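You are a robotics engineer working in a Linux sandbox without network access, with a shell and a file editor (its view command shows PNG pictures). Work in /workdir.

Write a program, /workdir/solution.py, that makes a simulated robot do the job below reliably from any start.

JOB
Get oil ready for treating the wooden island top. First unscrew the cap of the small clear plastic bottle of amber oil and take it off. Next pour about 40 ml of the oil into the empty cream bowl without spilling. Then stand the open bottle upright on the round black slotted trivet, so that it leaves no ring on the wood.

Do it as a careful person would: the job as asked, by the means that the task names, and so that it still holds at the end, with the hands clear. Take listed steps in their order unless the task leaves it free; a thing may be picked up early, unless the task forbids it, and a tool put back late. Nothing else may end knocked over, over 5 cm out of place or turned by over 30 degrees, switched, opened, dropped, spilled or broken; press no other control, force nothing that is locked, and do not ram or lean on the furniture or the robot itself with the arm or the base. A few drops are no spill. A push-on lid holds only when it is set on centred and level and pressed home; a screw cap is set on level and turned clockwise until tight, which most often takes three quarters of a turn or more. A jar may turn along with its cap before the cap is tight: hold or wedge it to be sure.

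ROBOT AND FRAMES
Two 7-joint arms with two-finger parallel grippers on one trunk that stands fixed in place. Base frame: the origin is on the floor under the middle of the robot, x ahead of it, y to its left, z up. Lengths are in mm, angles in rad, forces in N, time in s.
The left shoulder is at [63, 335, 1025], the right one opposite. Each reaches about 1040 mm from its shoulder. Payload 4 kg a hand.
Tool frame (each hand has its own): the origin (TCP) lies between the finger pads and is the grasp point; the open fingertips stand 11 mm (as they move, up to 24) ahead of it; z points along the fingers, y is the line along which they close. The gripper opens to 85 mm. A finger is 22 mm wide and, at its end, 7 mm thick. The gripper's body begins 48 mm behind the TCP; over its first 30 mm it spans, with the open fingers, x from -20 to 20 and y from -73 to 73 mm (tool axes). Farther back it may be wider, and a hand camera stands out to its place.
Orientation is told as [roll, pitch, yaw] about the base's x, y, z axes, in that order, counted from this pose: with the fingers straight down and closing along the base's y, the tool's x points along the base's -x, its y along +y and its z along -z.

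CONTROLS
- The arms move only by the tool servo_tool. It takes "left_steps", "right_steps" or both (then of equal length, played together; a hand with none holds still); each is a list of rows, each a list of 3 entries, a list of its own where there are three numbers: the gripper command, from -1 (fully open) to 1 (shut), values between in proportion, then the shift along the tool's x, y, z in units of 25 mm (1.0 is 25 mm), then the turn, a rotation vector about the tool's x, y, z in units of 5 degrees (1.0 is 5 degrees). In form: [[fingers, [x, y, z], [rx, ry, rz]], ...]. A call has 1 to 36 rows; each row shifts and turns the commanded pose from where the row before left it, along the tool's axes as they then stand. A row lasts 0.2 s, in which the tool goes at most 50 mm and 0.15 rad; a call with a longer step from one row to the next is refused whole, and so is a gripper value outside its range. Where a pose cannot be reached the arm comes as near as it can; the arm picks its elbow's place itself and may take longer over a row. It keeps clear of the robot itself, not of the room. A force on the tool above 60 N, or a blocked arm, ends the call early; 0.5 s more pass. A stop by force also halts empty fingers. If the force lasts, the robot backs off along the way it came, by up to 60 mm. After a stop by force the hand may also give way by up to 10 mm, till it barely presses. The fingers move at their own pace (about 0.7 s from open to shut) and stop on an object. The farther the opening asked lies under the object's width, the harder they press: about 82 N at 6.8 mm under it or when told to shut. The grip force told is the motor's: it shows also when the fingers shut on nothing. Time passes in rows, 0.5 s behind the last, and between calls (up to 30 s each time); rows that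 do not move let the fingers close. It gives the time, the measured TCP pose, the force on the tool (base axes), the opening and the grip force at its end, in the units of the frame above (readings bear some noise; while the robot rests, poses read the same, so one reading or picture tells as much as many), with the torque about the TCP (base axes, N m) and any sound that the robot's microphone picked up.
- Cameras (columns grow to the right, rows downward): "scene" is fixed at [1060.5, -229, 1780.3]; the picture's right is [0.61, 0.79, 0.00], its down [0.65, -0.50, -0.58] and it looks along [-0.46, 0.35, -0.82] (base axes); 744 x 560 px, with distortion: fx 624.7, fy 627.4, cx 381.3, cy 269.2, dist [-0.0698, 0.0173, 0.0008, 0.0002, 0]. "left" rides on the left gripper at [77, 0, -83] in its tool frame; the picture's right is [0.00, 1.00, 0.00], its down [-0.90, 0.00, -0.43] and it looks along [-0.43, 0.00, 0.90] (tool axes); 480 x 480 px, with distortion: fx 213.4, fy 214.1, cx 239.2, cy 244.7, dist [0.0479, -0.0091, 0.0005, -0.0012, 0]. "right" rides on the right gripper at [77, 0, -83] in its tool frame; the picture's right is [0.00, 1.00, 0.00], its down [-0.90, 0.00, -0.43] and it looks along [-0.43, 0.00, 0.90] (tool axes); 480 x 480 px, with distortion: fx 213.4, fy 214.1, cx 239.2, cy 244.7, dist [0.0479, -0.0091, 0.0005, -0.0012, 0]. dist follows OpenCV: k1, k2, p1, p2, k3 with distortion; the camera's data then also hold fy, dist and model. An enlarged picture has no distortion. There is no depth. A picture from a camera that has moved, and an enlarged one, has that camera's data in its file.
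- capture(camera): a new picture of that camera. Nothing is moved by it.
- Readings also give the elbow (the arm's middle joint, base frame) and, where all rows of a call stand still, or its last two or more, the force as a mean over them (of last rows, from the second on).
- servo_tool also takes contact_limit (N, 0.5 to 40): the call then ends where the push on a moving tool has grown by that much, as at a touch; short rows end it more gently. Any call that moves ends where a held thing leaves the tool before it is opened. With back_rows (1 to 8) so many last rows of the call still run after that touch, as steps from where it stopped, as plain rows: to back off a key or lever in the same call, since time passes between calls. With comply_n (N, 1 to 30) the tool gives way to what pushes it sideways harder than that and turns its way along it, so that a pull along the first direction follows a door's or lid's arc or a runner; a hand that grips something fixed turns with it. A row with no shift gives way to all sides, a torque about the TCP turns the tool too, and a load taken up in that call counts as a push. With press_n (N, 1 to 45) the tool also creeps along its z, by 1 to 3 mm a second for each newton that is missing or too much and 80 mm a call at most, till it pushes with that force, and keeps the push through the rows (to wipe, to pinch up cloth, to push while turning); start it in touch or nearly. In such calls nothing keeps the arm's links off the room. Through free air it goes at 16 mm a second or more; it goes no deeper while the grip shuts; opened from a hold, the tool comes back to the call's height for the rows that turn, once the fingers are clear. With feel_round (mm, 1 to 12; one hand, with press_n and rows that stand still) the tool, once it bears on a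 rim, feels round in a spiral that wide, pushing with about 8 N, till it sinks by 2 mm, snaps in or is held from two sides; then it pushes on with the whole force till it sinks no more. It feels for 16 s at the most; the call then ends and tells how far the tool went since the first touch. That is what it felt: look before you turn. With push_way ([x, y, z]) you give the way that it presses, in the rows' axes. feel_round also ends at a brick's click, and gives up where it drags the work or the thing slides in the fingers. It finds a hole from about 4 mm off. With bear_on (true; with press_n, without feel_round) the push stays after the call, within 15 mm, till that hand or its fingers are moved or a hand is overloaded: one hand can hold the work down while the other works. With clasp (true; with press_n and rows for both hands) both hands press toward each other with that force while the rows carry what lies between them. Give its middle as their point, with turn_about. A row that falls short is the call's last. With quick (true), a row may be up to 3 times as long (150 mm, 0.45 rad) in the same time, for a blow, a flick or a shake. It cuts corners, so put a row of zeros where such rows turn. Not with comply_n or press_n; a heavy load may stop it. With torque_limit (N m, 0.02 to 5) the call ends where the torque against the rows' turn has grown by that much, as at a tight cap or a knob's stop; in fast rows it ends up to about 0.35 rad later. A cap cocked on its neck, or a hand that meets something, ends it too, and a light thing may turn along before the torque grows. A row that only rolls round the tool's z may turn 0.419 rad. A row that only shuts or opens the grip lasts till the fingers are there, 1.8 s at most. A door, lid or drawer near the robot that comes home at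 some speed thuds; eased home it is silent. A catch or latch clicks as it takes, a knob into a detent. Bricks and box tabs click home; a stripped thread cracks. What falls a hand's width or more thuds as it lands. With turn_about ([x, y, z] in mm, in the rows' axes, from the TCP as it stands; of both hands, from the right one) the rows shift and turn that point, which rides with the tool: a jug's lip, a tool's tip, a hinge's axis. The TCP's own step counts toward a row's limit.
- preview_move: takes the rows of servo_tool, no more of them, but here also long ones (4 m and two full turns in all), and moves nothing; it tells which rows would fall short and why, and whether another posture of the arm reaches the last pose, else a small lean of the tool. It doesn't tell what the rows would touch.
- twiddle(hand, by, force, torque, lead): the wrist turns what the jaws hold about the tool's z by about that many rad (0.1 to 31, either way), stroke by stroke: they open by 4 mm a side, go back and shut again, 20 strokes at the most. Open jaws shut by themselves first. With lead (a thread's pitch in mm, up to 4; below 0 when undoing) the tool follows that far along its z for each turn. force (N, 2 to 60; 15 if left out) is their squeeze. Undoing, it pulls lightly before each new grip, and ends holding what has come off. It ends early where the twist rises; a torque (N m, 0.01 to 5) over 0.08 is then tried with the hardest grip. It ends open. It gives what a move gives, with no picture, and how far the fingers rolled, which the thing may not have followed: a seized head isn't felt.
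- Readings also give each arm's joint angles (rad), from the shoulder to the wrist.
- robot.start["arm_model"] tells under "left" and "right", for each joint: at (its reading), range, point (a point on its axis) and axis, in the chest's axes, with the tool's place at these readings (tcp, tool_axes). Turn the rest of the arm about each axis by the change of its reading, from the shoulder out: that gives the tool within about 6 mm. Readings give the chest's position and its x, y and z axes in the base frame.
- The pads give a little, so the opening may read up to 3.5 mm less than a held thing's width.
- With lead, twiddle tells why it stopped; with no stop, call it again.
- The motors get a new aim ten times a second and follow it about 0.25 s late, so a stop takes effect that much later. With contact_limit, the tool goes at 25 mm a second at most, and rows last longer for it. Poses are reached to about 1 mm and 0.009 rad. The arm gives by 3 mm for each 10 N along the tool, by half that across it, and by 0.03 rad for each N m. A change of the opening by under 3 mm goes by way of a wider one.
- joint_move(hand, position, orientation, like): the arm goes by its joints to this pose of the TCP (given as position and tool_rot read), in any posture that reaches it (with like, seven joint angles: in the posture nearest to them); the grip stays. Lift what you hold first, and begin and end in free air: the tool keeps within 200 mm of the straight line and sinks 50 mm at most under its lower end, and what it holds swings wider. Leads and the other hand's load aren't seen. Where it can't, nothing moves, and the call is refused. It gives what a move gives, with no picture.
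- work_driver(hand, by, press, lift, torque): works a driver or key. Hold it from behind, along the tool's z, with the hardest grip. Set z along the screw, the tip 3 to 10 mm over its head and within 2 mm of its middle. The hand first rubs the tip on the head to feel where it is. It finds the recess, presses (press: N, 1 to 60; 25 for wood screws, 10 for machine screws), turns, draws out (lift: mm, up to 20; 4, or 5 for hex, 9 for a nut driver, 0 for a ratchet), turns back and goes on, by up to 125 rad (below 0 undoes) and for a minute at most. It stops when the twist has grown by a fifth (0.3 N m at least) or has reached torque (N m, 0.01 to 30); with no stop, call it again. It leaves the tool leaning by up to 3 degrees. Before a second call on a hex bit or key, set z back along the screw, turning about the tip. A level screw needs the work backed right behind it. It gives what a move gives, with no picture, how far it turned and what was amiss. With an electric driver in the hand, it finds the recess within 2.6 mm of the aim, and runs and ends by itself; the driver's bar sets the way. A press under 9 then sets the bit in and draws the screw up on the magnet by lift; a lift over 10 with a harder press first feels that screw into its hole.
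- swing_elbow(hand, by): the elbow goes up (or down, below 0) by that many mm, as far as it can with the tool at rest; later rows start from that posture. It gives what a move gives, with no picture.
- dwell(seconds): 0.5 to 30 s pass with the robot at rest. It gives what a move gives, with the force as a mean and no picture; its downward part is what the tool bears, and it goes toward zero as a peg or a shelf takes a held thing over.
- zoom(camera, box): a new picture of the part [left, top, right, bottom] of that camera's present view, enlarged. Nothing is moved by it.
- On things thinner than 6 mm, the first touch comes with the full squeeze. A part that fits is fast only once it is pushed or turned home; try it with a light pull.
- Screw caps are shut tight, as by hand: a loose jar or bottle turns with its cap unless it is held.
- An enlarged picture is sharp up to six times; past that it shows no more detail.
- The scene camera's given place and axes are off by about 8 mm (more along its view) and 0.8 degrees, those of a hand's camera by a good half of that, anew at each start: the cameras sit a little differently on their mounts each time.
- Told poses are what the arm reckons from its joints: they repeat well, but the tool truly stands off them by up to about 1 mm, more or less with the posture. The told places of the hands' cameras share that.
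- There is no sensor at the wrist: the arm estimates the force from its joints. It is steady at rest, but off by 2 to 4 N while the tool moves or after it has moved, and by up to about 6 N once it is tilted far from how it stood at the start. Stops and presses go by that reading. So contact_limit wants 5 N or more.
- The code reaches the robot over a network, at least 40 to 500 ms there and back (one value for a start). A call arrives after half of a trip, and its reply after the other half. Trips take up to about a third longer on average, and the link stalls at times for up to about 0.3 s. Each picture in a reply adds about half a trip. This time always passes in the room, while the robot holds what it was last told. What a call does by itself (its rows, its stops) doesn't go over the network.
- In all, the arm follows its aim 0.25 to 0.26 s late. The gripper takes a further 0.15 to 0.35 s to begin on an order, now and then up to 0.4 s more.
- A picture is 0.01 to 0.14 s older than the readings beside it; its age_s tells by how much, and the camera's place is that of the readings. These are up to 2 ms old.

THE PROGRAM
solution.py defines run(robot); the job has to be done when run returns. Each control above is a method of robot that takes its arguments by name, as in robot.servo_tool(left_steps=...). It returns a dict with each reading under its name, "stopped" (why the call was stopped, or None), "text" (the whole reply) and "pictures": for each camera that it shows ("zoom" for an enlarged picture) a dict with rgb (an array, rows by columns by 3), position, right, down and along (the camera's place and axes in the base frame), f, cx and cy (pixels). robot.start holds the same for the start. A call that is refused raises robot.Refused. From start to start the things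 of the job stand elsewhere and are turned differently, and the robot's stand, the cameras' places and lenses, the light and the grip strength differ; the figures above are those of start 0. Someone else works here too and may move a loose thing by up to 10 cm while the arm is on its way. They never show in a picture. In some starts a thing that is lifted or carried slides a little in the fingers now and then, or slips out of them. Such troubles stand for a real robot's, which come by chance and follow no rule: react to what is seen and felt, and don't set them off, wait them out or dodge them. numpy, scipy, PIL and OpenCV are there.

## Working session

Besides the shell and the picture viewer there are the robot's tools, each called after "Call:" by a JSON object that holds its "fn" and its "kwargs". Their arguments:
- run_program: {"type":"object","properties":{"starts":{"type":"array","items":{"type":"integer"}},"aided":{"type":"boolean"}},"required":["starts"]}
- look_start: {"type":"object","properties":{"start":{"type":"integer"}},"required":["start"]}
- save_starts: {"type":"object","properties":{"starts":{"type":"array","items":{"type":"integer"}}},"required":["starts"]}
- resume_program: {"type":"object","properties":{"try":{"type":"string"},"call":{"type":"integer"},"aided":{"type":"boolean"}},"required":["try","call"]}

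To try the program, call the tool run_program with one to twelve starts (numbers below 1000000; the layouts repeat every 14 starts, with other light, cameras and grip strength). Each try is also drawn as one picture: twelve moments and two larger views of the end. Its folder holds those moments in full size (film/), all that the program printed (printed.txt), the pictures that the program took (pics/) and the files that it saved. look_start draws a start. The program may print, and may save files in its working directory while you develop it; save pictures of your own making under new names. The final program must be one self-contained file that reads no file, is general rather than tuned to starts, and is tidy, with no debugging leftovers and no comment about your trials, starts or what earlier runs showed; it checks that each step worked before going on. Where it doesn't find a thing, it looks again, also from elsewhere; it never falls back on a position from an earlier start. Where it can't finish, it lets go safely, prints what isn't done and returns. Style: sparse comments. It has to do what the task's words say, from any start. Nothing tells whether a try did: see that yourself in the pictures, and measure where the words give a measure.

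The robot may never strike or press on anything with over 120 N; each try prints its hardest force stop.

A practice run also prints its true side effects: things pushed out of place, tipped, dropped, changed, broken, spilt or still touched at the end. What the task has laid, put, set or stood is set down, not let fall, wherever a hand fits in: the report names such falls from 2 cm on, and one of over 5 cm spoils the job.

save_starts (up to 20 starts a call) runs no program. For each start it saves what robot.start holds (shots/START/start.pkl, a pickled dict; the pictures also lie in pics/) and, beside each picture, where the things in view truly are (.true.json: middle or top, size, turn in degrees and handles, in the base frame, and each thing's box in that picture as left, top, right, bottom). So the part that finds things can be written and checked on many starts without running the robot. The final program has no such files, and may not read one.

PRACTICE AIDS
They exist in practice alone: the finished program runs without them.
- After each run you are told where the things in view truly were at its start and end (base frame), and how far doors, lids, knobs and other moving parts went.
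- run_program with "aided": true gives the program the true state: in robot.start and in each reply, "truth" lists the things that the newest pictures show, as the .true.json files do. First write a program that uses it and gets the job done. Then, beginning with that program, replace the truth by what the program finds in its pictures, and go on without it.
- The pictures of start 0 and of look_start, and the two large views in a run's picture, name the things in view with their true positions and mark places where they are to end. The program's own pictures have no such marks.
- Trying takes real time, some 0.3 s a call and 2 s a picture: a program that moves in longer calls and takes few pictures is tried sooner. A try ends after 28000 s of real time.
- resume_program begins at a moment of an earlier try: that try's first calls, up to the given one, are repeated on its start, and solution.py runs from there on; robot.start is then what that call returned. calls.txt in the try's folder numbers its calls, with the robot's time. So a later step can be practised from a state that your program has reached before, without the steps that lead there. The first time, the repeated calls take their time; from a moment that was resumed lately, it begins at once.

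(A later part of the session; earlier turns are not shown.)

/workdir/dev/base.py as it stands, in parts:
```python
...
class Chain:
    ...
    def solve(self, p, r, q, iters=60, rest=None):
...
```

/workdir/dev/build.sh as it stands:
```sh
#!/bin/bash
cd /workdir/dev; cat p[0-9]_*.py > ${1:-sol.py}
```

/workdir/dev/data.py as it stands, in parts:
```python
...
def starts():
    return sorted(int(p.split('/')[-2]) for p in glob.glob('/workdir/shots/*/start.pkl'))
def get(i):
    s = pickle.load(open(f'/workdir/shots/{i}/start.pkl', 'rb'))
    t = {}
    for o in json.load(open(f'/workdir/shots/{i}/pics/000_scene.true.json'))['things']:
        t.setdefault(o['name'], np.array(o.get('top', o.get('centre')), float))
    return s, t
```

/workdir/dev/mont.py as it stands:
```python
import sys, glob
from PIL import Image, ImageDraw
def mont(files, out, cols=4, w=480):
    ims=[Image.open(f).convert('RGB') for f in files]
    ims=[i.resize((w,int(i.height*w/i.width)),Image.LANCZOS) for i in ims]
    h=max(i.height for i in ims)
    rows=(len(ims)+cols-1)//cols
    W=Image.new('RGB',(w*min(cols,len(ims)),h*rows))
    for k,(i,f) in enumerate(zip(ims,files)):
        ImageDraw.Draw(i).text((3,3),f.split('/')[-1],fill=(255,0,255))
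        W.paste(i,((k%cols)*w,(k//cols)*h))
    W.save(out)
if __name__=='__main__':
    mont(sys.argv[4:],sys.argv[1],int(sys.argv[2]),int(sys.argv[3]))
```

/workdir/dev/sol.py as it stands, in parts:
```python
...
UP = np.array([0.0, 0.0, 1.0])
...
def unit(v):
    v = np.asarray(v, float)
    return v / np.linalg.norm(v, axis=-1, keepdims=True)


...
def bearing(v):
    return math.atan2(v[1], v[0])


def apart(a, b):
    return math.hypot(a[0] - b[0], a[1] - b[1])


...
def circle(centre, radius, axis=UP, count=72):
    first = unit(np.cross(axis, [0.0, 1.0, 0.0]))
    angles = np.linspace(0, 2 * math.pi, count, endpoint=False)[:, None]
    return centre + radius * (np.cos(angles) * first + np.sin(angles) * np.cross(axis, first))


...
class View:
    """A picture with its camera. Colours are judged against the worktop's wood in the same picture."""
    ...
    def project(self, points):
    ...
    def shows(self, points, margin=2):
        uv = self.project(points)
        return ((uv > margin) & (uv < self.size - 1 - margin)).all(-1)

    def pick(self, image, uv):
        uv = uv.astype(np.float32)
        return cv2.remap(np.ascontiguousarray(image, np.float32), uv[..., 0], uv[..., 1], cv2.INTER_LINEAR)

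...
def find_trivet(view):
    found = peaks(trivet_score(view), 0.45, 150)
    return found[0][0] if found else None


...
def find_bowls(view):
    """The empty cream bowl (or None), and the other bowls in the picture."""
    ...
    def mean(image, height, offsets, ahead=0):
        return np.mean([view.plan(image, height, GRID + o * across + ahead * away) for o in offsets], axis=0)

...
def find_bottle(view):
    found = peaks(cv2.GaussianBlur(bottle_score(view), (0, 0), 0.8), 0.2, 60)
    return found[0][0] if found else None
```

```bash
cd /workdir; cat dev/p1_vision.py; cat dev/base.py; cat dev/rig.py
```

```text
# ---------------------------------------------------------------- vision

STEP = 4.0
GRID = np.stack(np.meshgrid(np.arange(300, 1250, STEP), np.arange(-680, 720, STEP), indexing="ij"), -1)


def ramp(values, zero, one):
    return np.clip((values - zero) / (one - zero), 0, 1)


class View:
    """A picture with its camera. Colours are judged against the worktop's wood in the same picture."""

    def __init__(self, picture, shift=0.0):
        self.log = np.log(cv2.GaussianBlur(picture["rgb"].astype(np.float32), (0, 0), 0.7) + 4)
        self.eye = np.array(picture["position"], float) + shift
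        self.axes = np.array([picture["right"], picture["down"], picture["along"]], float)
        self.focal = np.array([picture["f"], picture.get("fy", picture["f"])], float)
        self.middle = np.array([picture["cx"], picture["cy"]], float)
        self.dist = np.array(picture.get("dist", np.zeros(5)), float)
        self.size = np.array(self.log.shape[1::-1])
        tones = self.log @ np.array([[0, 1, 0], [1, -1, 1], [0, 0, -1]], np.float32)
        pink = (tones[..., 0] > 4.7) & (abs(tones[..., 1] - 0.16) < 0.11) & (abs(tones[..., 2] - 0.08) < 0.12)
        tones -= np.median(tones[pink], axis=0) if pink.sum() > 500 else np.float32([5.25, 0.14, 0.08])
        self.light, self.red, self.yellow = tones.transpose(2, 0, 1)

    def project(self, points):
        c = (np.asarray(points, float) - self.eye) @ self.axes.T
        depth = np.maximum(c[..., 2], 1e-3)
        x, y = c[..., 0] / depth, c[..., 1] / depth
        r2 = x * x + y * y
        k1, k2, p1, p2, k3 = self.dist
        gain = np.where(r2 < 3, 1 + r2 * (k1 + r2 * (k2 + r2 * k3)), 1)
        x, y = (x * gain + 2 * p1 * x * y + p2 * (r2 + 2 * x * x),
                y * gain + 2 * p2 * x * y + p1 * (r2 + 2 * y * y))
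        return np.clip(np.stack([x, y], -1) * self.focal + self.middle, -9999, 9999)

    def shows(self, points, margin=2):
        uv = self.project(points)
        return ((uv > margin) & (uv < self.size - 1 - margin)).all(-1)

    def pick(self, image, uv):
        uv = uv.astype(np.float32)
        return cv2.remap(np.ascontiguousarray(image, np.float32), uv[..., 0], uv[..., 1], cv2.INTER_LINEAR)

    def plan(self, image, height, xy=GRID):
        """The image as a map of the level plane at that height."""
        return self.pick(image, self.project(np.dstack([xy, np.full(xy.shape[:2], WORKTOP + height)])))

    def wood(self):
        return (ramp(abs(self.red), 0.11, 0.07) * ramp(abs(self.yellow), 0.15, 0.10)
                * ramp(self.light, -0.7, -0.5))

    def pale(self):
        return ramp(self.red, -0.04, -0.08) * ramp(self.light, -0.35, -0.2)

    def black(self):
        return ramp(self.light, -0.25, -0.45) * ramp(self.red, 0.04, -0.02)

    def brown(self):
        return (ramp(self.light, -0.2, -0.45) * ramp(self.red, 0.0, 0.07)
                * ramp(self.yellow, 0.0, 0.07) * ramp(self.yellow - self.red, 0.3, 0.18))


def band_mean(plan, inner, outer):
    n = int(outer / STEP) + 1
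    radius = STEP * np.hypot(*np.mgrid[-n:n + 1, -n:n + 1])
    kernel = ((radius >= inner) & (radius <= outer)).astype(np.float32)
    return cv2.filter2D(plan, -1, kernel / kernel.sum(), borderType=cv2.BORDER_CONSTANT)


def seen_mean(view, image, height, inner, outer, least=0.5):
    """Mean of the image over a ring round each map point, as far as the picture shows that ring."""
    seen = band_mean(view.plan(np.ones_like(image), height), inner, outer)
    return band_mean(view.plan(image, height), inner, outer) / np.maximum(seen, least)


def peaks(score, least, spacing):
    score, found = score.copy(), []
    while score.max() > least:
        index = np.unravel_index(score.argmax(), score.shape)
        found.append((at_height(GRID[index], 0), index))
        score[np.linalg.norm(GRID - GRID[index], axis=-1) < spacing] = 0
    return found


def trivet_score(view):
    height = TRIVET_HEIGHT - 4
    black, light = view.black(), view.plan(view.light, height)
    slotted = band_mean(ramp(abs(light - cv2.GaussianBlur(light, (0, 0), 1.5)), 0.02, 0.06), 0, 65)
    return (seen_mean(view, black, height, 81, 88) * seen_mean(view, view.wood(), height, 100, 114)
            * ramp(seen_mean(view, black, height, 0, 70), 0.15, 0.4) * ramp(slotted, 0.25, 0.5))


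def find_trivet(view):
    found = peaks(trivet_score(view), 0.45, 150)
    return found[0][0] if found else None


def bowl_score(view):
    pale = view.pale()
    return (seen_mean(view, pale, RIM_HEIGHT, 50, 72) * (1 - seen_mean(view, pale, RIM_HEIGHT, 80, 92))
            * ramp(seen_mean(view, view.wood(), RIM_HEIGHT, 85, 115), 0.1, 0.3))


def find_bowls(view):
    """The empty cream bowl (or None), and the other bowls in the picture."""
    pale = view.pale()
    cream = seen_mean(view, pale * ramp(view.yellow, -0.05, -0.02), RIM_HEIGHT, 0, 68)
    found = peaks(bowl_score(view), 0.45, 140)
    best = max(found, key=lambda f: cream[f[1]], default=None)
    if best is None or cream[best[1]] < 0.75:
        return None, [f[0] for f in found]
    return best[0], [f[0] for f in found if f is not best]


def bottle_score(view):
    away = unit(GRID - view.eye[:2])
    across = away[..., ::-1] * [1, -1]
    brown, wood = view.brown(), view.wood()

    def mean(image, height, offsets, ahead=0):
        return np.mean([view.plan(image, height, GRID + o * across + ahead * away) for o in offsets], axis=0)

    cap = (mean(brown, 148, (-9, 0, 9)) + mean(brown, 138, (-9, 0, 9))) / 2
    beside_cap = mean(brown, 143, (-26, -21, 21, 26))
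    oil = mean(brown, 74, (-16, -8, 0, 8, 16))
    beside_oil = mean(brown, 74, (-40, -34, 34, 40))
    body = 1 - (mean(wood, 45, (-18, 0, 18)) + mean(wood, 15, (-18, 0, 18))) / 2
    round_foot = (mean(wood, 0, (-42, -35, 35, 42)) + mean(wood, 0, (-25, 0, 25), -36)) / 2
    return (cap * (1 - 0.6 * beside_cap) * (0.3 + 0.7 * oil) * (1 - 0.8 * beside_oil)
            * (0.3 + 0.7 * body) * (0.15 + 0.85 * round_foot))


def find_bottle(view):
    found = peaks(cv2.GaussianBlur(bottle_score(view), (0, 0), 0.8), 0.2, 60)
    return found[0][0] if found else None
import math
import numpy as np
from scipy.spatial.transform import Rotation

DOWN = np.diag([-1.0, 1.0, -1.0])
UP = np.array([0.0, 0.0, 1.0])

def unit(v):
    v = np.asarray(v, float)
    return v / np.linalg.norm(v)

def turn(axis, angle):
    x, y, z = axis
    k = np.array([[0, -z, y], [z, 0, -x], [-y, x, 0]], float)
    return np.eye(3) + math.sin(angle) * k + (1 - math.cos(angle)) * (k @ k)

def rotvec(r):
    return Rotation.from_matrix(r).as_rotvec()

def from_rpy(rpy):
    return Rotation.from_euler("xyz", rpy).as_matrix() @ DOWN

def to_rpy(r):
    import warnings
    with warnings.catch_warnings():
        warnings.simplefilter('ignore')
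        return Rotation.from_matrix(r @ DOWN).as_euler("xyz").tolist()

def facing(heading, dip):
    """Tool axes with z toward the heading, dipped below level, and the camera on top."""
    z = np.array([math.cos(heading) * math.cos(dip), math.sin(heading) * math.cos(dip), -math.sin(dip)])
    y = np.array([math.sin(heading), -math.cos(heading), 0.0])
    return np.column_stack([np.cross(y, z), y, z])

class Chain:
    def __init__(self, model, chest, axes):
        axes = np.array(axes, float).T
        self.at = np.array(model["at"])
        self.lo, self.hi = np.array(model["range"]).T
        self.points = np.array(model["point"]) @ axes.T + chest
        self.axes = np.array([unit(a) for a in model["axis"]]) @ axes.T
        self.tcp = axes @ model["tcp"] + chest
        self.rot = Rotation.from_matrix(axes @ np.array(model["tool_axes"]).T).as_matrix()

    def forward(self, q):
        r, t = np.eye(3), np.zeros(3)
        points, axes = [], []
        for p, a, d in zip(self.points, self.axes, q - self.at):
            points.append(r @ p + t)
            axes.append(r @ a)
            s = turn(a, d)
            t = t + r @ (p - s @ p)
            r = r @ s
        return r @ self.tcp + t, r @ self.rot, np.array(points), np.array(axes)

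    def solve(self, p, r, q, iters=60, rest=None):
        q = np.array(q, float)
        for _ in range(iters):
            tp, tr, pts, axs = self.forward(q)
            e = np.r_[(p - tp) / 300, rotvec(r @ tr.T)]
            if np.abs(e).max() < 2e-3:
                return q
            j = np.vstack([np.cross(axs, tp - pts).T / 300, axs.T])
            dq = j.T @ np.linalg.solve(j @ j.T + 2e-3 * np.eye(6), e)
            q = np.clip(q + dq * min(1, 0.4 / np.abs(dq).max()), self.lo + 0.03, self.hi - 0.03)
        return None
from base import *
np.set_printoptions(precision=3, suppress=True, linewidth=170)

def grip_for(width):
    return float(np.clip(1 - 2 * width / 85.0, -1, 1))

class Rig:
    def __init__(self, robot, verbose=True):
        self.robot = robot
        self.now = robot.start
        self.verbose = verbose
        self.grip = {s: grip_for(robot.start[s + '_width']) for s in ('left', 'right')}
    def call(self, name, **kw):
        r = getattr(self.robot, name)(**kw)
        self.now = {**self.now, **r}
        if self.verbose:
            print(name, 't', r.get('time'), 'stopped', r.get('stopped'), list(r.get('pictures', {})))
        return r
    def pose(self, s):
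        return np.array(self.now[s + '_position'], float), from_rpy(self.now[s + '_tool_rot'])
    def show(self, s):
        n = self.now
        print('  ', s, n[s + '_position'], n[s + '_tool_rot'], 'F', n[s + '_force'], 'T', n[s + '_torque'], 'w', n[s + '_width'], n[s + '_grip_force'], 'q', n[s + '_joint angles'])
    def rows(self, s, poses, grip=None):
        p, r = self.pose(s)
        g = self.grip[s] if grip is None else grip
        self.grip[s] = g
        out = []
        for p2, r2 in poses:
            out.append([g, (r.T @ (p2 - p) / 25).tolist(), (rotvec(r.T @ r2) / math.radians(5)).tolist()])
            p, r = p2, r2
        return out
    def line(self, s, p2, r2=None, step=25, astep=0.1):
        p, r = self.pose(s)
        r2 = r if r2 is None else r2
        p2 = np.array(p2, float)
        w = rotvec(r.T @ r2)
        n = max(1, math.ceil(np.linalg.norm(p2 - p) / step), math.ceil(np.linalg.norm(w) / astep))
        return [(p + (p2 - p) * k / n, r @ Rotation.from_rotvec(w * k / n).as_matrix()) for k in range(1, n + 1)]
    def play(self, s, poses, grip=None, **kw):
        rows = self.rows(s, poses, grip)
        for i in range(0, len(rows), 36):
            r = self.call('servo_tool', **{s + '_steps': rows[i:i + 36]}, **kw)
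            if r['stopped']:
                break
        self.show(s)
        return r
    def go(self, s, p2, r2=None, step=25, astep=0.1, grip=None, **kw):
        return self.play(s, self.line(s, p2, r2, step, astep), grip, **kw)
    def fingers(self, s, width):
        self.grip[s] = grip_for(width)
        r = self.call('servo_tool', **{s + '_steps': [[self.grip[s], [0, 0, 0], [0, 0, 0]]]})
        self.show(s)
        return r
    def jump(self, s, p, r, like=None):
        kw = {} if like is None else {'like': [float(v) for v in like]}
        r = self.call('joint_move', hand=s, position=[float(v) for v in p], orientation=to_rpy(r), **kw)
        self.show(s)
        return r

def cam_pose(eye, target, hint):
    """tool pose which puts the hand camera at eye looking at target; hint ~ tool x"""
    along = unit(np.array(target, float) - eye)
    upv = unit(hint - along * (hint @ along))   # = -down
    down = -upv
    right = np.cross(down, along)
    C = np.column_stack([right, down, along])
    Ct = np.column_stack([[0, 1, 0], unit([-0.9027, 0, -0.4303]), unit([-0.4303, 0, 0.9027])])
    R = C @ Ct.T
    return np.array(eye) - R @ np.array([77, 0, -83.]), R

import pickle
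_s0 = pickle.load(open('/workdir/shots/0/start.pkl', 'rb'))
CH = {k: Chain(_s0['arm_model'][k], np.array(_s0['chest position']), _s0['chest axes']) for k in ('left', 'right')}

def natural(side, p, R):
    c = CH[side]
    w = np.array(p) - 309 * R[:, 2] - c.points[1]
    az = math.atan2(w[1], w[0])
    d = min(np.linalg.norm(w), 730)
    a, b = 420.8, 314.3
    q4 = math.pi - math.acos((a * a + b * b - d * d) / (2 * a * b))
    q2 = math.pi / 2 - math.asin(w[2] / np.linalg.norm(w)) - math.acos((a * a + d * d - b * b) / (2 * a * d))
    q6 = math.acos(R[2, 2]) - q2 - q4
    q = np.array([az * c.axes[0][2], q2, 0, q4, 0, q6, 0])
    _, r0, _, ax = c.forward(q)
    x = r0.T @ R[:, 0]
    q[6] = math.atan2(x[1], x[0]) * np.sign(ax[6] @ r0[:, 2])
    return c.solve(np.array(p, float), R, q)

def sweep(g, s, p, R, step=35, astep=0.13, **kw):
    c = CH[s]
    q0 = np.array(g.now[s + '_joint angles'])
    q1 = natural(s, p, R)
    print('sweep', q0, q1)
    fine = [c.forward(q0 + (q1 - q0) * k / 200)[:2] for k in range(201)]
    out = []; last = fine[0]
    for a, b in zip(fine[:-1], fine[1:]):
        if np.linalg.norm(b[0] - last[0]) > step or np.linalg.norm(rotvec(last[1].T @ b[1])) > astep:
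            out.append(a); last = a
    out += [fine[-1], (np.array(p, float), R)]
    print(np.array([o[0] for o in out]).min(0), np.array([o[0] for o in out]).max(0), len(out))
    return g.play(s, out, **kw)

def swing(g, s, p2, h0, h1, d0, d1, step=35, astep=0.12, **kw):
    p, r = g.pose(s)
    p2 = np.array(p2, float)
    n = max(1, math.ceil(np.linalg.norm(p2 - p) / step), math.ceil(math.hypot(h1 - h0, d1 - d0) / astep))
    return g.play(s, [(p + (p2 - p) * k / n, facing(h0 + (h1 - h0) * k / n, d0 + (d1 - d0) * k / n)) for k in range(1, n + 1)], **kw)
```

```bash
cd /workdir; cat solution.py; for r in runs/*; do echo $r; ls $r $r/pics | tr '\n' ' ' | cut -c1-900; echo; done; cat dev/cam.py dev/data.py dev/t_scene.py
```

```text
import sys, os
sys.path.insert(0, '/workdir/dev')
from rig import *
from cam import Cam
D = math.radians

def run(robot):
    g = Rig(robot, verbose=False)
    g.show = lambda s: None
    g.grip['right'] = grip_for(47)
    GH = 70
    h = math.atan2(40 + 335, 705 - 63)
    R = facing(h, D(12))
    bowl = np.array([792, 242, 915.])
    psi = h + D(60)
    d = np.array([math.cos(psi), math.sin(psi), 0])
    axis = np.cross(UP, d)
    lip_local = (148 - GH) * UP + 11 * d
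    def pose(th):
        T = turn(axis, D(th))
        z = max(125, 100 + 148 * math.cos(D(th)) + 16 * math.sin(D(th)) - max(0, th - 55) * 0.7)
        lip = bowl - 15 * d + z * UP
        return lip - T @ lip_local, T @ R
    def tilt():
        p, r = g.pose('right')
        return math.degrees(math.acos((r @ R.T @ UP)[2]))
    def shot(name, cam, at, half):
        c = Cam(g.call('capture', camera=cam)['pictures'][cam])
        u, v = c.proj(at)[0]
        z = g.call('zoom', camera=cam, box=[int(u - half), int(v - half), int(u + half), int(v + half)])['pictures']['zoom']
        pickle.dump((z, g.pose('right'), g.pose('left')), open(name + '.pkl', 'wb'))
    obs = g.pose('left')
    RS = facing(-0.9, 0)
    side = np.array([620, 200, 1110.]) - RS @ np.array([77, 0, -83.]), RS
    RT = facing(0, D(65))
    top = bowl + [-30, 10, 260] - RT @ np.array([77, 0, -83.]), RT
    def measure(k):
        g.go('right', [745, 20, 1125], R, step=15, astep=0.05)
        shot(f'obl{k}', 'left', bowl + 35 * UP, 65)
        g.go('left', *top)
        shot(f'top{k}', 'left', bowl + 35 * UP, 90)
        g.go('left', side[0] + 60 * UP, RS)
        g.go('left', *side)
        shot(f'side{k}', 'left', [745, 20, 1130], 100)
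        z = g.call('zoom', camera='right', box=[110, 150, 370, 410])['pictures']['zoom']
        pickle.dump((z, g.pose('right'), g.pose('left')), open(f'own{k}.pkl', 'wb'))
        g.go('left', side[0] + 70 * UP, RS)
        g.go('left', *obs)
    measure(0)
    for k, th in enumerate([84, 86, 87.5, 89], 1):
        g.go('right', *pose(0), step=15)
        g.play('right', [pose(t) for t in np.arange(3, 78.1, 3)])
        g.play('right', [pose(t) for t in np.linspace(78, th, 13)[1:]])
        g.call('dwell', seconds=15)
        print('tilt', tilt(), g.now['time'])
        g.play('right', [pose(t) for t in np.arange(80, -1, -4)])
        measure(k)
runs/002_start0
runs/002_start0: calls.txt film film.png pics printed.txt solution.py  runs/002_start0/pics: 000_left.json 000_left.png 000_right.json 000_right.png 000_scene.json 000_scene.png 

runs/003_start0
runs/003_start0: calls.txt film film.png pics printed.txt solution.py  runs/003_start0/pics: 000_left.json 000_left.png 000_right.json 000_right.png 000_scene.json 000_scene.png 003_right.json 003_right.png 005_right.json 005_right.png 008_right.json 008_right.png 010_right.json 010_right.png 016_left.json 016_left.png 017_right.json 017_right.png 018_zoom.json 018_zoom.png 020_right.json 020_right.png 021_scene.json 021_scene.png 024_right.json 024_right.png 025_left.json 025_left.png 

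runs/004_start0
runs/004_start0: calls.txt film film.png pics printed.txt solution.py  runs/004_start0/pics: 026_left.json 026_left.png 028_left.json 028_left.png 029_right.json 029_right.png 

runs/005_start0
runs/005_start0: calls.txt film film.png pics printed.txt solution.py  runs/005_start0/pics: 027_left.json 027_left.png 029_left.json 029_left.png 030_right.json 030_right.png 038_left.json 038_left.png 044_left.json 044_left.png 045_zoom.json 045_zoom.png 046_zoom.json 046_zoom.png 047_right.json 047_right.png 

runs/006_start0
runs/006_start0: calls.txt film film.png pics printed.txt solution.py  runs/006_start0/pics: 000_left.json 000_left.png 000_right.json 000_right.png 000_scene.json 000_scene.png 006_right.json 006_right.png 009_right.json 009_right.png 013_right.json 013_right.png 014_zoom.json 014_zoom.png 019_left.json 019_left.png 022_right.json 022_right.png 036_left.json 036_left.png 039_right.json 039_right.png 

runs/007_start0
runs/007_start0: calls.txt film film.png pics printed.txt solution.py  runs/007_start0/pics: 040_right.json 040_right.png 041_left.json 041_left.png 046_zoom.json 046_zoom.png 047_right.json 047_right.png 051_zoom.json 051_zoom.png 052_right.json 052_right.png 056_zoom.json 056_zoom.png 057_right.json 057_right.png 060_zoom.json 060_zoom.png 061_right.json 061_right.png 065_zoom.json 065_zoom.png 066_right.json 066_right.png 070_zoom.json 070_zoom.png 071_right.json 071_right.png 075_zoom.json 075_zoom.png 076_right.json 076_right.png 079_zoom.json 079_zoom.png 080_right.json 080_right.png 084_zoom.json 084_zoom.png 085_right.json 085_right.png 087_zoom.json 087_zoom.png 090_zoom.json 090_zoom.png 091_right.json 091_right.png 

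runs/008_start0
runs/008_start0: calls.txt film film.png pics printed.txt solution.py  runs/008_start0/pics: 041_right.json 041_right.png 042_left.json 042_left.png 043_zoom.json 043_zoom.png 049_zoom.json 049_zoom.png 052_zoom.json 052_zoom.png 054_zoom.json 054_zoom.png 056_zoom.json 056_zoom.png 059_zoom.json 059_zoom.png 061_zoom.json 061_zoom.png 064_zoom.json 064_zoom.png 066_zoom.json 066_zoom.png 069_right.json 069_right.png 071_zoom.json 071_zoom.png 073_zoom.json 073_zoom.png 076_zoom.json 076_zoom.png 081_zoom.json 081_zoom.png 082_zoom.json 082_zoom.png 083_right.json 083_right.png 

runs/009_start0
runs/009_start0: calls.txt film film.png obl0.pkl obl1.pkl obl2.pkl obl3.pkl obl4.pkl own0.pkl own1.pkl own2.pkl own3.pkl own4.pkl pics printed.txt side0.pkl side1.pkl side2.pkl side3.pkl side4.pkl solution.py top0.pkl top1.pkl top2.pkl top3.pkl top4.pkl  runs/009_start0/pics: 041_right.json 041_right.png 043_left.json 043_left.png 044_zoom.json 044_zoom.png 047_left.json 047_left.png 048_zoom.json 048_zoom.png 052_left.json 052_left.png 053_zoom.json 053_zoom.png 054_zoom.json 054_zoom.png 067_left.json 067_left.png 068_zoom.json 068_zoom.png 070_left.json 070_left.png 071_zoom.json 071_zoom.png 075_left.json 075_left.png 076_zoom.json 076_zoom.png 077_zoom.json 077_zoom.png 089_left.json 089_left.png 090_zoom.json 090_zoom.png 093_left.json 093_left.png 094_zoom.json 094_zoom.png 097_left.json 097_left.png 098_zoom.json 098_zoom.png 099_zoom.json 099_zoom.png 111_left.json 111_left.png

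import json, cv2, numpy as np
from PIL import Image
def load(path):
    d = json.load(open(path.replace('.png', '.json')))
    d['rgb'] = np.array(Image.open(path).convert('RGB'))
    return d
class Cam:
    def __init__(s, d):
        s.rgb = d['rgb']; s.p = np.array(d['position'], float)
        s.R = np.array([d['right'], d['down'], d['along']], float)
        s.K = np.array([[d['f'], 0, d['cx']], [0, d.get('fy', d['f']), d['cy']], [0, 0, 1]], float)
        s.dist = np.array(d.get('dist', [0] * 5), float)
    def proj(s, P):
        c = (np.array(P, float).reshape(-1, 3) - s.p) @ s.R.T
        return cv2.projectPoints(c, np.zeros(3), np.zeros(3), s.K, s.dist)[0].reshape(-1, 2)
    def rays(s, uv):
        n = cv2.undistortPoints(np.array(uv, float).reshape(-1, 1, 2), s.K, s.dist).reshape(-1, 2)
        return np.c_[n, np.ones(len(n))] @ s.R
def rectify(c, o, ex, ey, xr, yr, k, grid=10):
    xs = np.arange(xr[0], xr[1], 1 / k); ys = np.arange(yr[1], yr[0], -1 / k)
    X, Y = np.meshgrid(xs, ys)
    P = np.array(o) + X[..., None] * ex + Y[..., None] * ey
    uv = c.proj(P).reshape(*X.shape, 2).astype(np.float32)
    im = cv2.remap(c.rgb, uv[..., 0], uv[..., 1], cv2.INTER_CUBIC).copy()
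    for x in range(int(np.ceil(xr[0] / grid)) * grid, xr[1], grid):
        u = int((x - xr[0]) * k); ov = im.copy(); cv2.line(ov, (u, 0), (u, im.shape[0]), (0, 255, 0), 1); im = cv2.addWeighted(ov, .3, im, .7, 0); cv2.putText(im, str(x), (u + 1, 10), 0, .35, (255, 0, 255))
    for y in range(int(np.ceil(yr[0] / grid)) * grid, yr[1], grid):
        v = int((yr[1] - y) * k); ov = im.copy(); cv2.line(ov, (0, v), (im.shape[1], v), (0, 255, 0), 1); im = cv2.addWeighted(ov, .3, im, .7, 0); cv2.putText(im, str(y), (1, v - 1), 0, .35, (255, 0, 255))
    return im
import pickle, json, glob
import numpy as np
def starts():
    return sorted(int(p.split('/')[-2]) for p in glob.glob('/workdir/shots/*/start.pkl'))
def get(i):
    s = pickle.load(open(f'/workdir/shots/{i}/start.pkl', 'rb'))
    t = {}
    for o in json.load(open(f'/workdir/shots/{i}/pics/000_scene.true.json'))['things']:
        t.setdefault(o['name'], np.array(o.get('top', o.get('centre')), float))
    return s, t
from data import *
from sol import *
import sys,time
np.set_printoptions(precision=2,suppress=True,linewidth=200)
def two(score,true,r=45):
    d=np.linalg.norm(GRID-true[:2],axis=-1)
    return score[d<r].max(), score[d>110].max()
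out=[]
t0=time.time()
for i in starts():
    s,t=get(i); v=View(s['pictures']['scene'])
    b=find_bottle(v); w,o=find_bowls(v); tr=find_trivet(v)
    e=[apart(a,t[n]) if a is not None else 999 for a,n in ((b,'block oil bottle'),(w,'prep bowl'),(tr,'trivet'))]
    cream = seen_mean(v, v.pale() * ramp(v.yellow, -0.05, -0.02), RIM_HEIGHT, 0, 68)
    cs=[(cream[f[1]],apart(f[0],t['prep bowl'])<50) for f in peaks(bowl_score(v),0.45,140)]
    row=[*e,*two(cv2.GaussianBlur(bottle_score(v),(0,0),0.8),t['block oil bottle']),*two(bowl_score(v),t['prep bowl']),*two(trivet_score(v),t['trivet']),max([c for c,k in cs if k],default=0),max([c for c,k in cs if not k],default=0),len(o)]
    out.append(row)
    if max(e)>42 or row[3]<0.4 or row[4]>0.25 or row[7]<0.6 or row[8]>0.4 or row[9]<0.85 or row[10]>0.7: print(i,np.array(row))
out=np.array(out); print('err b,w,t | bottle true,false | bowl | trivet | cream true,false | n others'); print(out.min(0)); print(np.median(out,0)); print(out.max(0), (time.time()-t0)/len(out))
```

View /workdir/runs/006_start0/film.png

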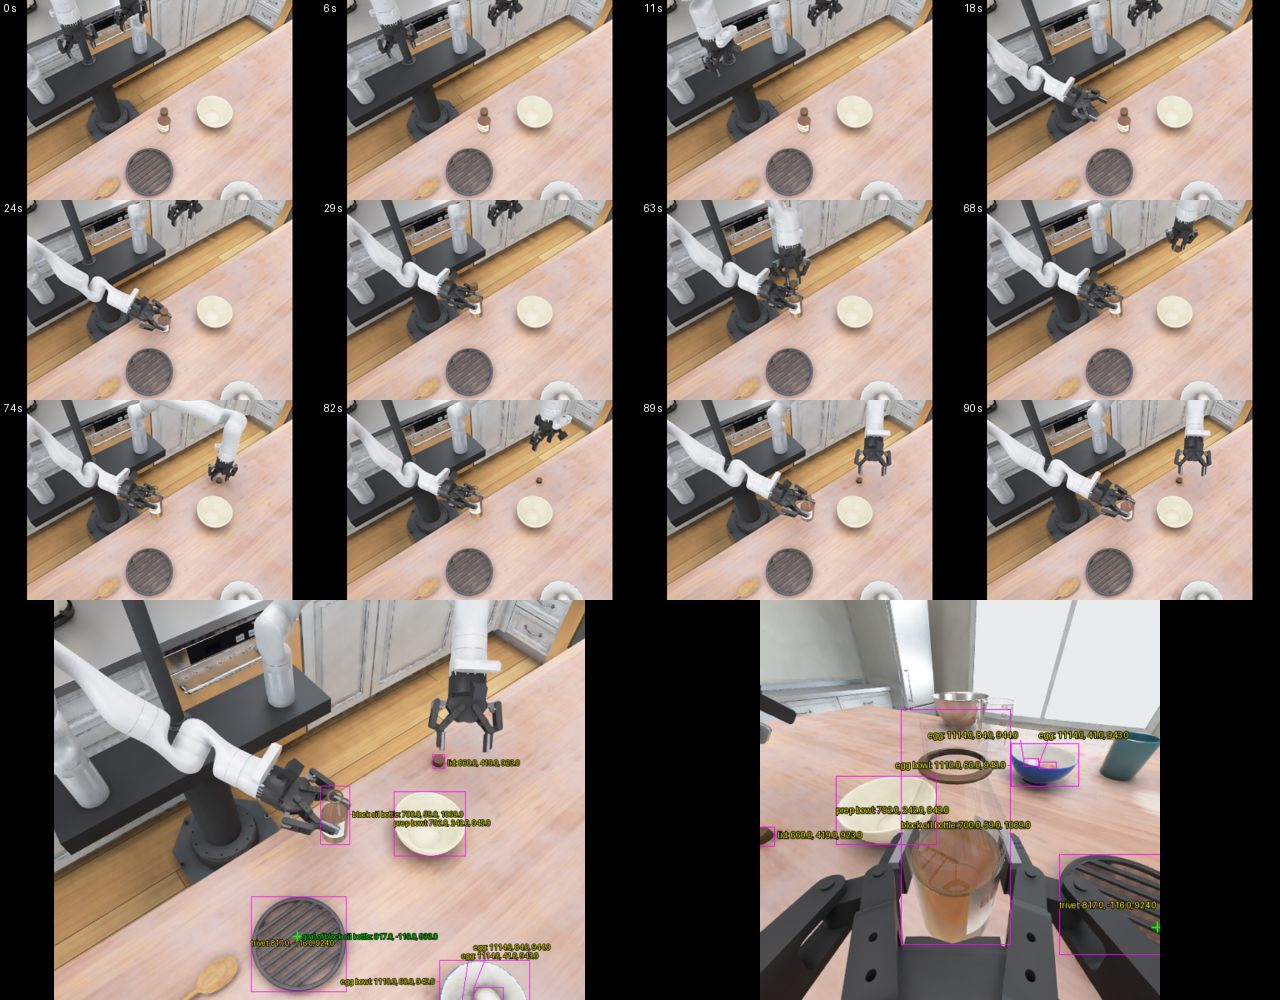

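```bash
cd /workdir; cat runs/006_start0/solution.py; cat runs/006_start0/calls.txt | cut -c1-160; python3 dev/mont.py /tmp/a.png 4 400 runs/006_start0/pics/006_right.png runs/006_start0/pics/009_right.png runs/006_start0/pics/013_right.png runs/006_start0/pics/014_zoom.png runs/006_start0/pics/019_left.png runs/006_start0/pics/022_right.png runs/006_start0/pics/036_left.png runs/006_start0/pics/039_right.png
```

```text
import sys, os
sys.path.insert(0, '/workdir/dev')
from rig import *
D = math.radians

def run(robot):
    g = Rig(robot)
    GH = 70
    b = np.array([705, 40, 915. + GH])
    h = math.atan2(b[1] + 335, b[0] - 63)
    R = facing(h, D(12))
    flat = np.array([math.cos(h), math.sin(h), 0])
    swing(g, 'left', [450, 335, 1190], -math.pi, 0, D(90), D(90))
    swing(g, 'right', [430, -120, 1190], math.pi, h, D(90), D(90))
    swing(g, 'right', b - 130 * flat + 120 * UP, h, h, D(90), D(12))
    g.call('capture', camera='right')
    r = g.go('right', b - 110 * R[:, 2], R)
    g.call('capture', camera='right')
    g.go('right', b, R, step=15)
    r = g.fingers('right', 47)
    g.call('capture', camera='right')
    g.call('zoom', camera='right', box=[140, 220, 340, 420])
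    g.go('right', b + 80 * UP, R, step=10)
    u = np.array([650, 40, 1065.])
    to = unit([63 - u[0], 335 - u[1], 0])
    T = turn(np.cross(UP, to), math.radians(18))
    g.go('right', u, T @ R, step=15, astep=0.05)
    RL = T @ facing(math.atan2(u[1] - 335, u[0] - 63), math.pi / 2)
    ax = T @ UP
    top = u + (151 - GH) * ax
    g.go('left', top + 45 * ax, RL)
    g.call('capture', camera='left')
    g.go('left', top + 9 * ax, RL, step=10, grip=grip_for(45))
    g.call('capture', camera='right')
    r = g.call('twiddle', hand='left', by=-12, force=40, torque=2.0, lead=-3)
    g.show('left')
    g.grip['left'] = grip_for(25)
    p, RL = g.pose('left')
    g.go('left', p - 45 * RL[:, 2], step=10)
    p, RL = g.pose('left')
    hl = math.atan2(RL[1, 0], RL[0, 0])
    print('heading', hl)
    g.go('left', [620, 400, 1130], facing(hl, D(90)))
    g.go('left', [660, 420, 960], facing(hl, D(90)))
    g.go('left', [660, 420, 925], step=5, contact_limit=6)
    g.fingers('left', 60)
    g.go('left', [620, 420, 1130])
    swing(g, 'left', [620, 420, 1130], hl % (2 * math.pi), 0, D(90), D(90), grip=-1)
    bowl = np.array([792, 242, 915.])
    eye = bowl + [-60, 130, 290]
    p, RV = cam_pose(eye, bowl, UP)
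    print(p)
    RV = facing(-0.7, D(40))
    p = eye - RV @ np.array([77, 0, -83.])
    g.go('left', p, RV)
    g.call('capture', camera='left')
    g.go('right', [700, 60, 1065], R, step=15, astep=0.05)
    g.call('capture', camera='right')
1 6.1 s servo_tool
2 11.4 s servo_tool
3 15.9 s servo_tool
4 16.4 s capture
5 18.4 s servo_tool
6 18.8 s capture
7 21.4 s servo_tool
8 23.6 s servo_tool
9 24.0 s capture
10 24.5 s zoom
11 27.1 s servo_tool
12 29.4 s servo_tool
13 32.8 s servo_tool
14 33.2 s capture
15 35.0 s servo_tool
16 35.4 s capture
17 62.8 s twiddle
18 64.6 s servo_tool
19 68.3 s servo_tool
20 70.7 s servo_tool
21 73.0 s servo_tool
22 74.5 s servo_tool
23 77.0 s servo_tool
24 82.1 s servo_tool
25 86.1 s servo_tool
26 86.4 s capture
27 88.8 s servo_tool
28 89.2 s capture
```

View /tmp/a.png

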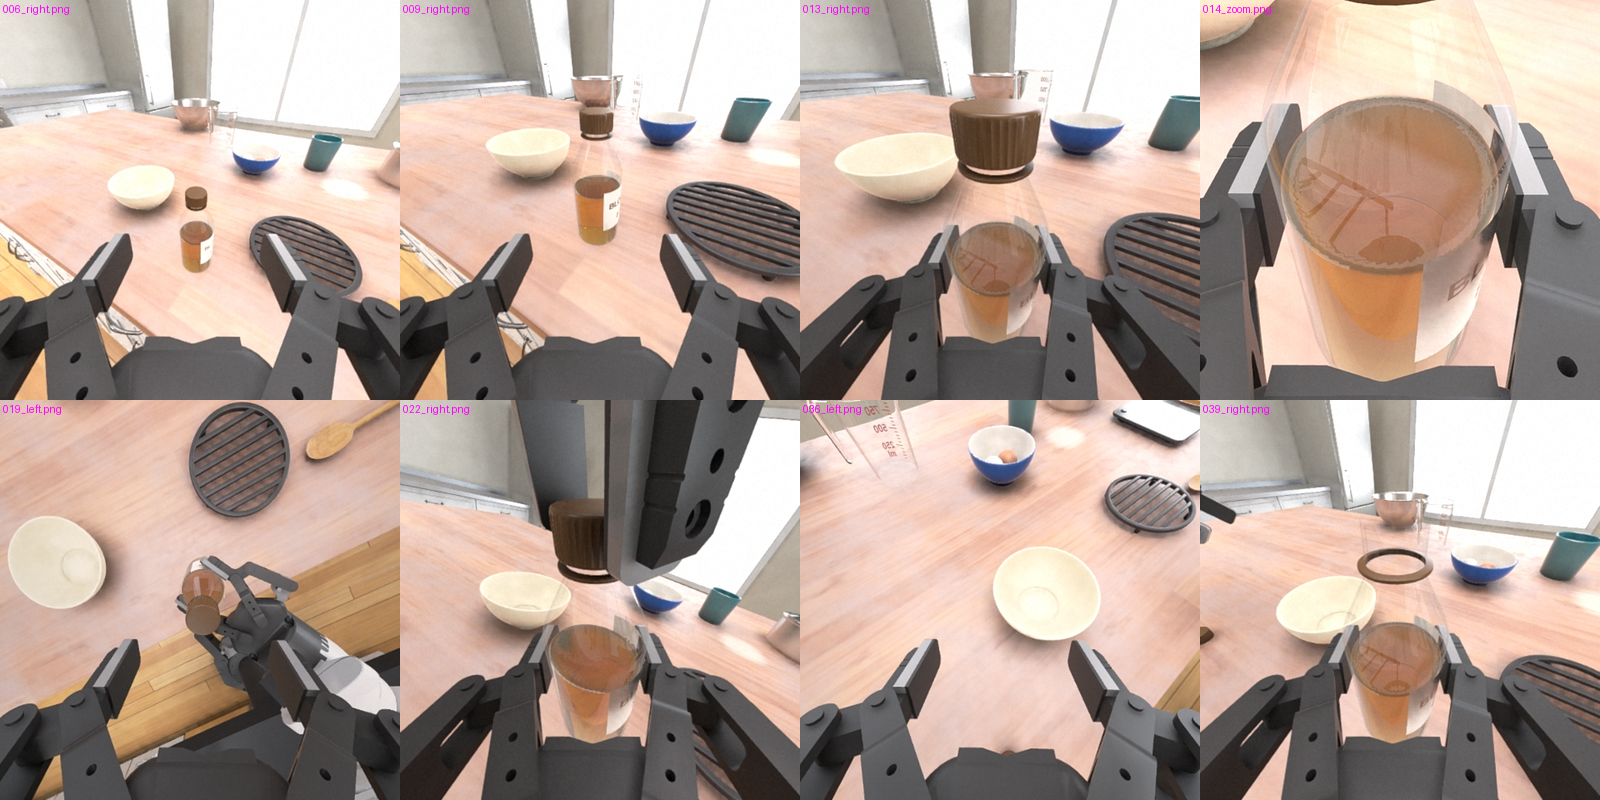

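```bash
cd /workdir/dev; cat > /tmp/q.py <<'E'
import sys; sys.path.insert(0,'/workdir/dev')
from data import *
from sol import *
np.set_printoptions(precision=1,suppress=True,linewidth=200)
for i in list(range(14))+[14,28,42]:
    s,t=get(i); p=s['pictures']['scene']; v=View(p)
    b=t['prep bowl']; d=np.array(p['position'])-b
    print(i,np.array(p['position']),round(p['f']),'chest',s['chest position'],'bowl->cam az %.0f el %.0f dist %.0f'%(math.degrees(bearing(d)),math.degrees(math.asin(d[2]/np.linalg.norm(d))),np.linalg.norm(d)),'px',v.project(b),v.project(t['trivet']), np.array(s['left_position']).round(),np.array(s['right_position']).round())
print(s.keys()); print(s['arm_model']['left']); print(p.keys())
E
python3 /tmp/q.py; cat /workdir/shots/0/pics/000_scene.true.json | head -c 1500
```

```text
0 [1060.5 -229.  1780.3] 625 chest [-0.0, -0.2, 1024.9] bowl->cam az -60 el 57 dist 992 px [517.4 316.2] [338.6 472.9] [ 348.  143. 1194.] [ 363.  -96. 1194.]
1 [1344.6  675.1 1854.2] 717 chest [-0.1, 0.2, 1024.9] bowl->cam az 34 el 51 dist 1162 px [439.1 388.8] [249.8 317.3] [ 339.  162. 1194.] [ 354. -130. 1194.]
2 [1064.2 -593.9 1572.2] 564 chest [-0.1, -0.1, 1025.0] bowl->cam az -70 el 35 dist 1081 px [510.  266.2] [402.1 472.4] [ 359.  113. 1194.] [ 346. -146. 1194.]
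3 [1170.7  379.9 1748. ] 526 chest [-0.0, -0.1, 1024.9] bowl->cam az 14 el 65 dist 882 px [460.5 404.3] [255.6 320.1] [ 346.  149. 1194.] [ 352. -133. 1194.]
4 [ 898.8 -716.6 1641.8] 550 chest [0.0, -0.0, 1024.7] bowl->cam az -92 el 33 dist 1266 px [558.2 235.8] [526.6 455.9] [ 360.  110. 1194.] [ 334. -174. 1194.]
5 [1008.6 -499.4 1803.6] 487 chest [0.0, 0.1, 1024.9] bowl->cam az -65 el 48 dist 1143 px [478.4 233.4] [428.7 482.2] [ 346.  148. 1194.] [ 322. -193. 1194.]
6 [ 624.8  889.4 1656.5] 651 chest [0.1, 0.2, 1024.7] bowl->cam az 114 el 52 dist 902 px [244.6 431.8] [402.5 236.2] [ 386.  251. 1194.] [ 372.  -60. 1195.]
7 [1123.5  639.6 1720.5] 517 chest [0.1, 0.2, 1024.6] bowl->cam az 33 el 61 dist 879 px [445.3 405.9] [228.5 216.1] [ 323.  191. 1194.] [ 346. -149. 1194.]
8 [ 602.2 -710.7 1625.5] 524 chest [-0.0, -0.0, 1024.9] bowl->cam az -100 el 31 dist 1303 px [459.5 218.2] [521.7 433.2] [ 337.  166. 1194.] [ 346. -150. 1194.]
9 [1499.4 -322.8 1870.5] 717 chest [0.0, -0.2, 1024.9] bowl->cam az -35 el 45 dist 1305 px [491.2 364.3] [242.3 410. ] [ 341.  158. 1194.] [ 338. -166. 1194.]
10 [ 983.5  518.8 1746.6] 557 chest [-0.1, -0.1, 1024.8] bowl->cam az 35 el 66 dist 874 px [430.1 390.4] [257.6 263. ] [ 322.  194. 1194.] [ 372.  -59. 1194.]
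11 [1003.3 -314.  1832.5] 623 chest [-0.1, 0.1, 1025.1] bowl->cam az -81 el 57 dist 1051 px [572.2 349.1] [400.6 427. ] [ 350.  138. 1194.] [ 349. -140. 1216.]
12 [ 830.1 -652.5 1690.7] 559 chest [-0.0, -0.1, 1024.6] bowl->cam az -88 el 40 dist 1156 px [518.5 243.1] [444.9 455.2] [ 353.  130. 1194.] [ 346. -149. 1194.]
13 [1404.2  -38.9 1936.1] 717 chest [0.2, -0.2, 1024.8] bowl->cam az -27 el 50 dist 1287 px [478.9 319.1] [283.9 423.8] [ 373.  268. 1194.] [ 374.  -38. 1239.]
14 [ 965.7 -271.  1817.5] 624 chest [-0.1, 0.1, 1024.5] bowl->cam az -71 el 58 dist 1024 px [526.1 302.4] [382.  480.9] [ 337.  168. 1214.] [ 363.  -98. 1194.]
28 [ 840.3 -522.9 1684.4] 602 chest [0.1, -0.1, 1025.0] bowl->cam az -86 el 44 dist 1062 px [530.5 270.3] [484.2 458.9] [ 327.  186. 1194.] [ 364.  -96. 1228.]
42 [ 801.2 -370.2 1821.1] 617 chest [-0.0, -0.1, 1024.8] bowl->cam az -89 el 55 dist 1066 px [545.  260.2] [473.5 462.8] [ 349.  140. 1194.] [ 348. -142. 1194.]
dict_keys(['stopped', 'text', 'time', 'left_position', 'left_tool_rot', 'left_force', 'left_torque', 'left_width', 'left_grip_force', 'left_joint angles', 'left_elbow', 'right_position', 'right_tool_rot', 'right_force', 'right_torque', 'right_width', 'right_grip_force', 'right_joint angles', 'right_elbow', 'chest position', 'chest axes', 'pictures', 'arm_model'])
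{'at': [0.46757, 0.0918, -0.12462, 1.28875, 0.01152, 1.76121, 2.55132], 'range': [[-3.05433, 3.05433], [-2.19911, 2.19911], [-3.05433, 3.05433], [0.03491, 2.53073], [-3.05433, 3.05433], [-2.04204, 2.04204], [-3.05433, 3.05433]], 'point': [[60.0, 330.0, -128.4], [62.4, 334.8, 0.0], [82.5, 331.8, 209.5], [96.2, 317.8, 419.1], [262.7, 198.8, 458.7], [349.1, 140.8, 478.8], [349.1, 140.6, 311.4]], 'axis': [[0.0, 0.0, -1.0], [0.4507, 0.8927, 0.0], [0.0818, -0.0413, 0.9958], [0.5577, 0.83, -0.0114], [0.8161, -0.5458, 0.1898], [0.5559, 0.8312, -0.0001], [0.0004, -0.0004, -1.0]], 'slides': [False, False, False, False, False, False, False], 'tcp': [349.1, 140.5, 169.3], 'tool_axes': [[-1.0, -0.0008, -0.0004], [-0.0008, 1.0, -0.0004], [0.0004, -0.0004, -1.0]]}
dict_keys(['position', 'right', 'down', 'along', 'f', 'cx', 'cy', 'fy', 'dist', 'model', 'age_s', 'rgb'])
{"time_s": 0.0, "things": [{"name": "block oil bottle", "centre": [705.0, 40.0, 989.0], "size": [54.0, 54.0, 148.0], "yaw": 25.0, "tilt": 0, "foot_top_z": [915.0, 1063.0], "box": [365, 317, 404, 377]}, {"name": "prep bowl", "centre": [792.0, 242.0, 949.0], "size": [150.0, 148.0, 68.0], "yaw": 68.0, "tilt": 0, "foot_top_z": [915.0, 983.0], "box": [476, 268, 576, 358]}, {"name": "trivet", "top": [817.0, -116.0, 933.0], "size": [122.0, 122.0], "yaw": -90.0}, {"name": "lid", "centre": [705.0, 40.0, 1058.0], "size": [30.0, 30.0, 16.0], "yaw": 25.0, "tilt": 0, "foot_top_z": [1050.0, 1066.0], "box": [373, 300, 395, 325]}]}
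```

```bash
cd /workdir/dev
cat > p2_fit.py <<'E'


def silhouette(view, points, count=120):
    """Evenly spaced pixels on the outline of a convex thing, and their outward normals."""
    hull = cv2.convexHull(view.project(points).astype(np.float32))[:, 0].astype(float)
    sides = np.roll(hull, -1, axis=0) - hull
    ends = np.cumsum(np.linalg.norm(sides, axis=1))
    way = (np.arange(count) + 0.5) * ends[-1] / count
    side = np.searchsorted(ends, way)
    along = unit(sides[side])
    return hull[side] + sides[side] - along * (ends[side] - way)[:, None], along[:, ::-1] * [1, -1]


def edges_near(view, tone, pixels, normals, reach):
    """Along each normal, the offset at which the tone drops most sharply, and the size of that drop."""
    offsets = np.arange(-reach - 5, reach + 5.01, 0.5)
    samples = pixels[:, None] + offsets[:, None] * normals[:, None]
    drop = -7.5 * gaussian_filter1d(view.pick(tone, samples), 3.0, axis=1, order=1)
    inside = ((samples > 3) & (samples < view.size - 4)).all(-1) & (abs(offsets) <= reach)
    best = (drop * inside * (1 - 0.3 * (offsets / reach) ** 2))[:, 1:-1].argmax(1) + 1
    before, peak, after = (drop[np.arange(len(best)), best + k] for k in (-1, 0, 1))
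    crest = (peak >= before) & (peak >= after) & inside[np.arange(len(best)), best]
    return offsets[best] + 0.25 * (after - before) / np.maximum(2 * peak - before - after, 1e-6) * crest, peak * crest


def fit_outline(view, tone, solid, guess, slack, reach, contrast):
    """Fit a convex thing, solid(numbers), to the edges within reach at which the tone drops outward.

    Returns the numbers and the share of the outline that lies on such edges.
    """
    guess, slack = np.array(guess, float), np.array(slack, float)
    numbers, share = guess.copy(), 0.0
    for span in reach * np.array([1.0, 0.7, 0.4, 0.25]):
        points = solid(numbers)
        if view.shows(points).mean() < 0.3:
            return guess, 0.0
        scale = view.focal[0] / ((points.mean(0) - view.eye) @ view.axes[2])
        pixels, normals = silhouette(view, points)
        offsets, drops = edges_near(view, tone, pixels, normals, max(span * scale, 2.5))
        edges, clear = (pixels * normals).sum(1) + offsets, drops > contrast

        def miss(n):
            return edges - (view.project(solid(n)) @ normals.T).max(0)

        slopes = np.column_stack([(miss(numbers) - miss(numbers + d)) * 20 for d in np.diag(slack) / 20])
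        start, change, gap = miss(numbers), np.zeros(len(guess)), max(0.04 * span * scale, 0.5)
        for width in gap * np.array([16, 8, 4, 2, 1, 1]):
            weights = clear / (1 + ((start - slopes @ change) / width) ** 2) ** 2 / (3 * width) ** 2
            change = np.linalg.solve(slopes.T @ (weights[:, None] * slopes) + np.eye(len(guess)),
                                     slopes.T @ (weights * start) - (numbers - guess) / slack)
        numbers = numbers + change * slack
        share = np.mean(clear & (abs(miss(numbers)) < max(0.025 * np.ptp(pixels, axis=0).max(), 1.2)))
    return numbers, share


def turned_solid(profile, foot, axis=UP):
    return np.vstack([circle(foot + height * axis, radius, axis) for radius, height in profile])


def fit_thing(view, tone, profile, foot, reach, contrast, height_slack=0.01):
    return fit_outline(view, tone, lambda p: turned_solid(profile, p), foot, [20, 20, height_slack], reach, contrast)
E
cat >> p0_head.py <<'E'
E
./build.sh; cat > t_fit.py <<'E'
from data import *
from sol import *
import sys,time
np.set_printoptions(precision=1,suppress=True,linewidth=200)
CAP=[(15,130.3),(15,150.5)]
BOWL=[(75.4,67),(68,45),(55,22),(38,4)]
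TRIV=[(90,9),(90,16)]
out=[]
for i in starts():
    s,t=get(i); v=View(s['pictures']['scene'])
    b=find_bottle(v); w,o=find_bowls(v); tr=find_trivet(v)
    b2,qb=fit_thing(v,-v.light,CAP,b,10,0.15)
    w2,qw=fit_thing(v,-v.red,BOWL,w,15,0.04)
    t2,qt=fit_thing(v,-v.light,TRIV,tr,15,0.15)
    eb=(b2-t['block oil bottle'])[:2]; ew=(w2-t['prep bowl'])[:2]; et=(t2-t['trivet'])[:2]
    out.append([qb*100,qw*100,qt*100,apart(b,b2),apart(w,w2),apart(tr,t2),*[np.linalg.norm(e) for e in (eb,ew,et,ew-eb,et-eb,et-ew)]])
out=np.array(out); print('q b w t | moved | err b w t | w-b t-b t-w')
for p in (0,10,50,90,100): print(np.percentile(out,p,axis=0))
E
time python3 t_fit.py
```

```text
q b w t | moved | err b w t | w-b t-b t-w
[23.3 32.5 30.8  0.2  0.4  0.5  0.5  2.4  2.7  0.7  0.4  0.7]
[64.8 40.8 47.2  0.9  1.   1.3  7.3  7.7  7.1  1.6  1.6  2.7]
[85.8 64.2 67.5  4.3  2.6  2.4 12.8 14.2 14.8  4.3  4.4  6.9]
[93.4 82.5 81.7 10.5  4.7  3.7 25.8 25.4 23.3 10.9  9.5 15. ]
[97.5 91.7 97.5 15.4  6.7  7.2 36.  38.7 39.1 16.6 13.7 22.7]
real	0m21.149s
user	0m18.218s
sys	0m2.939s
```

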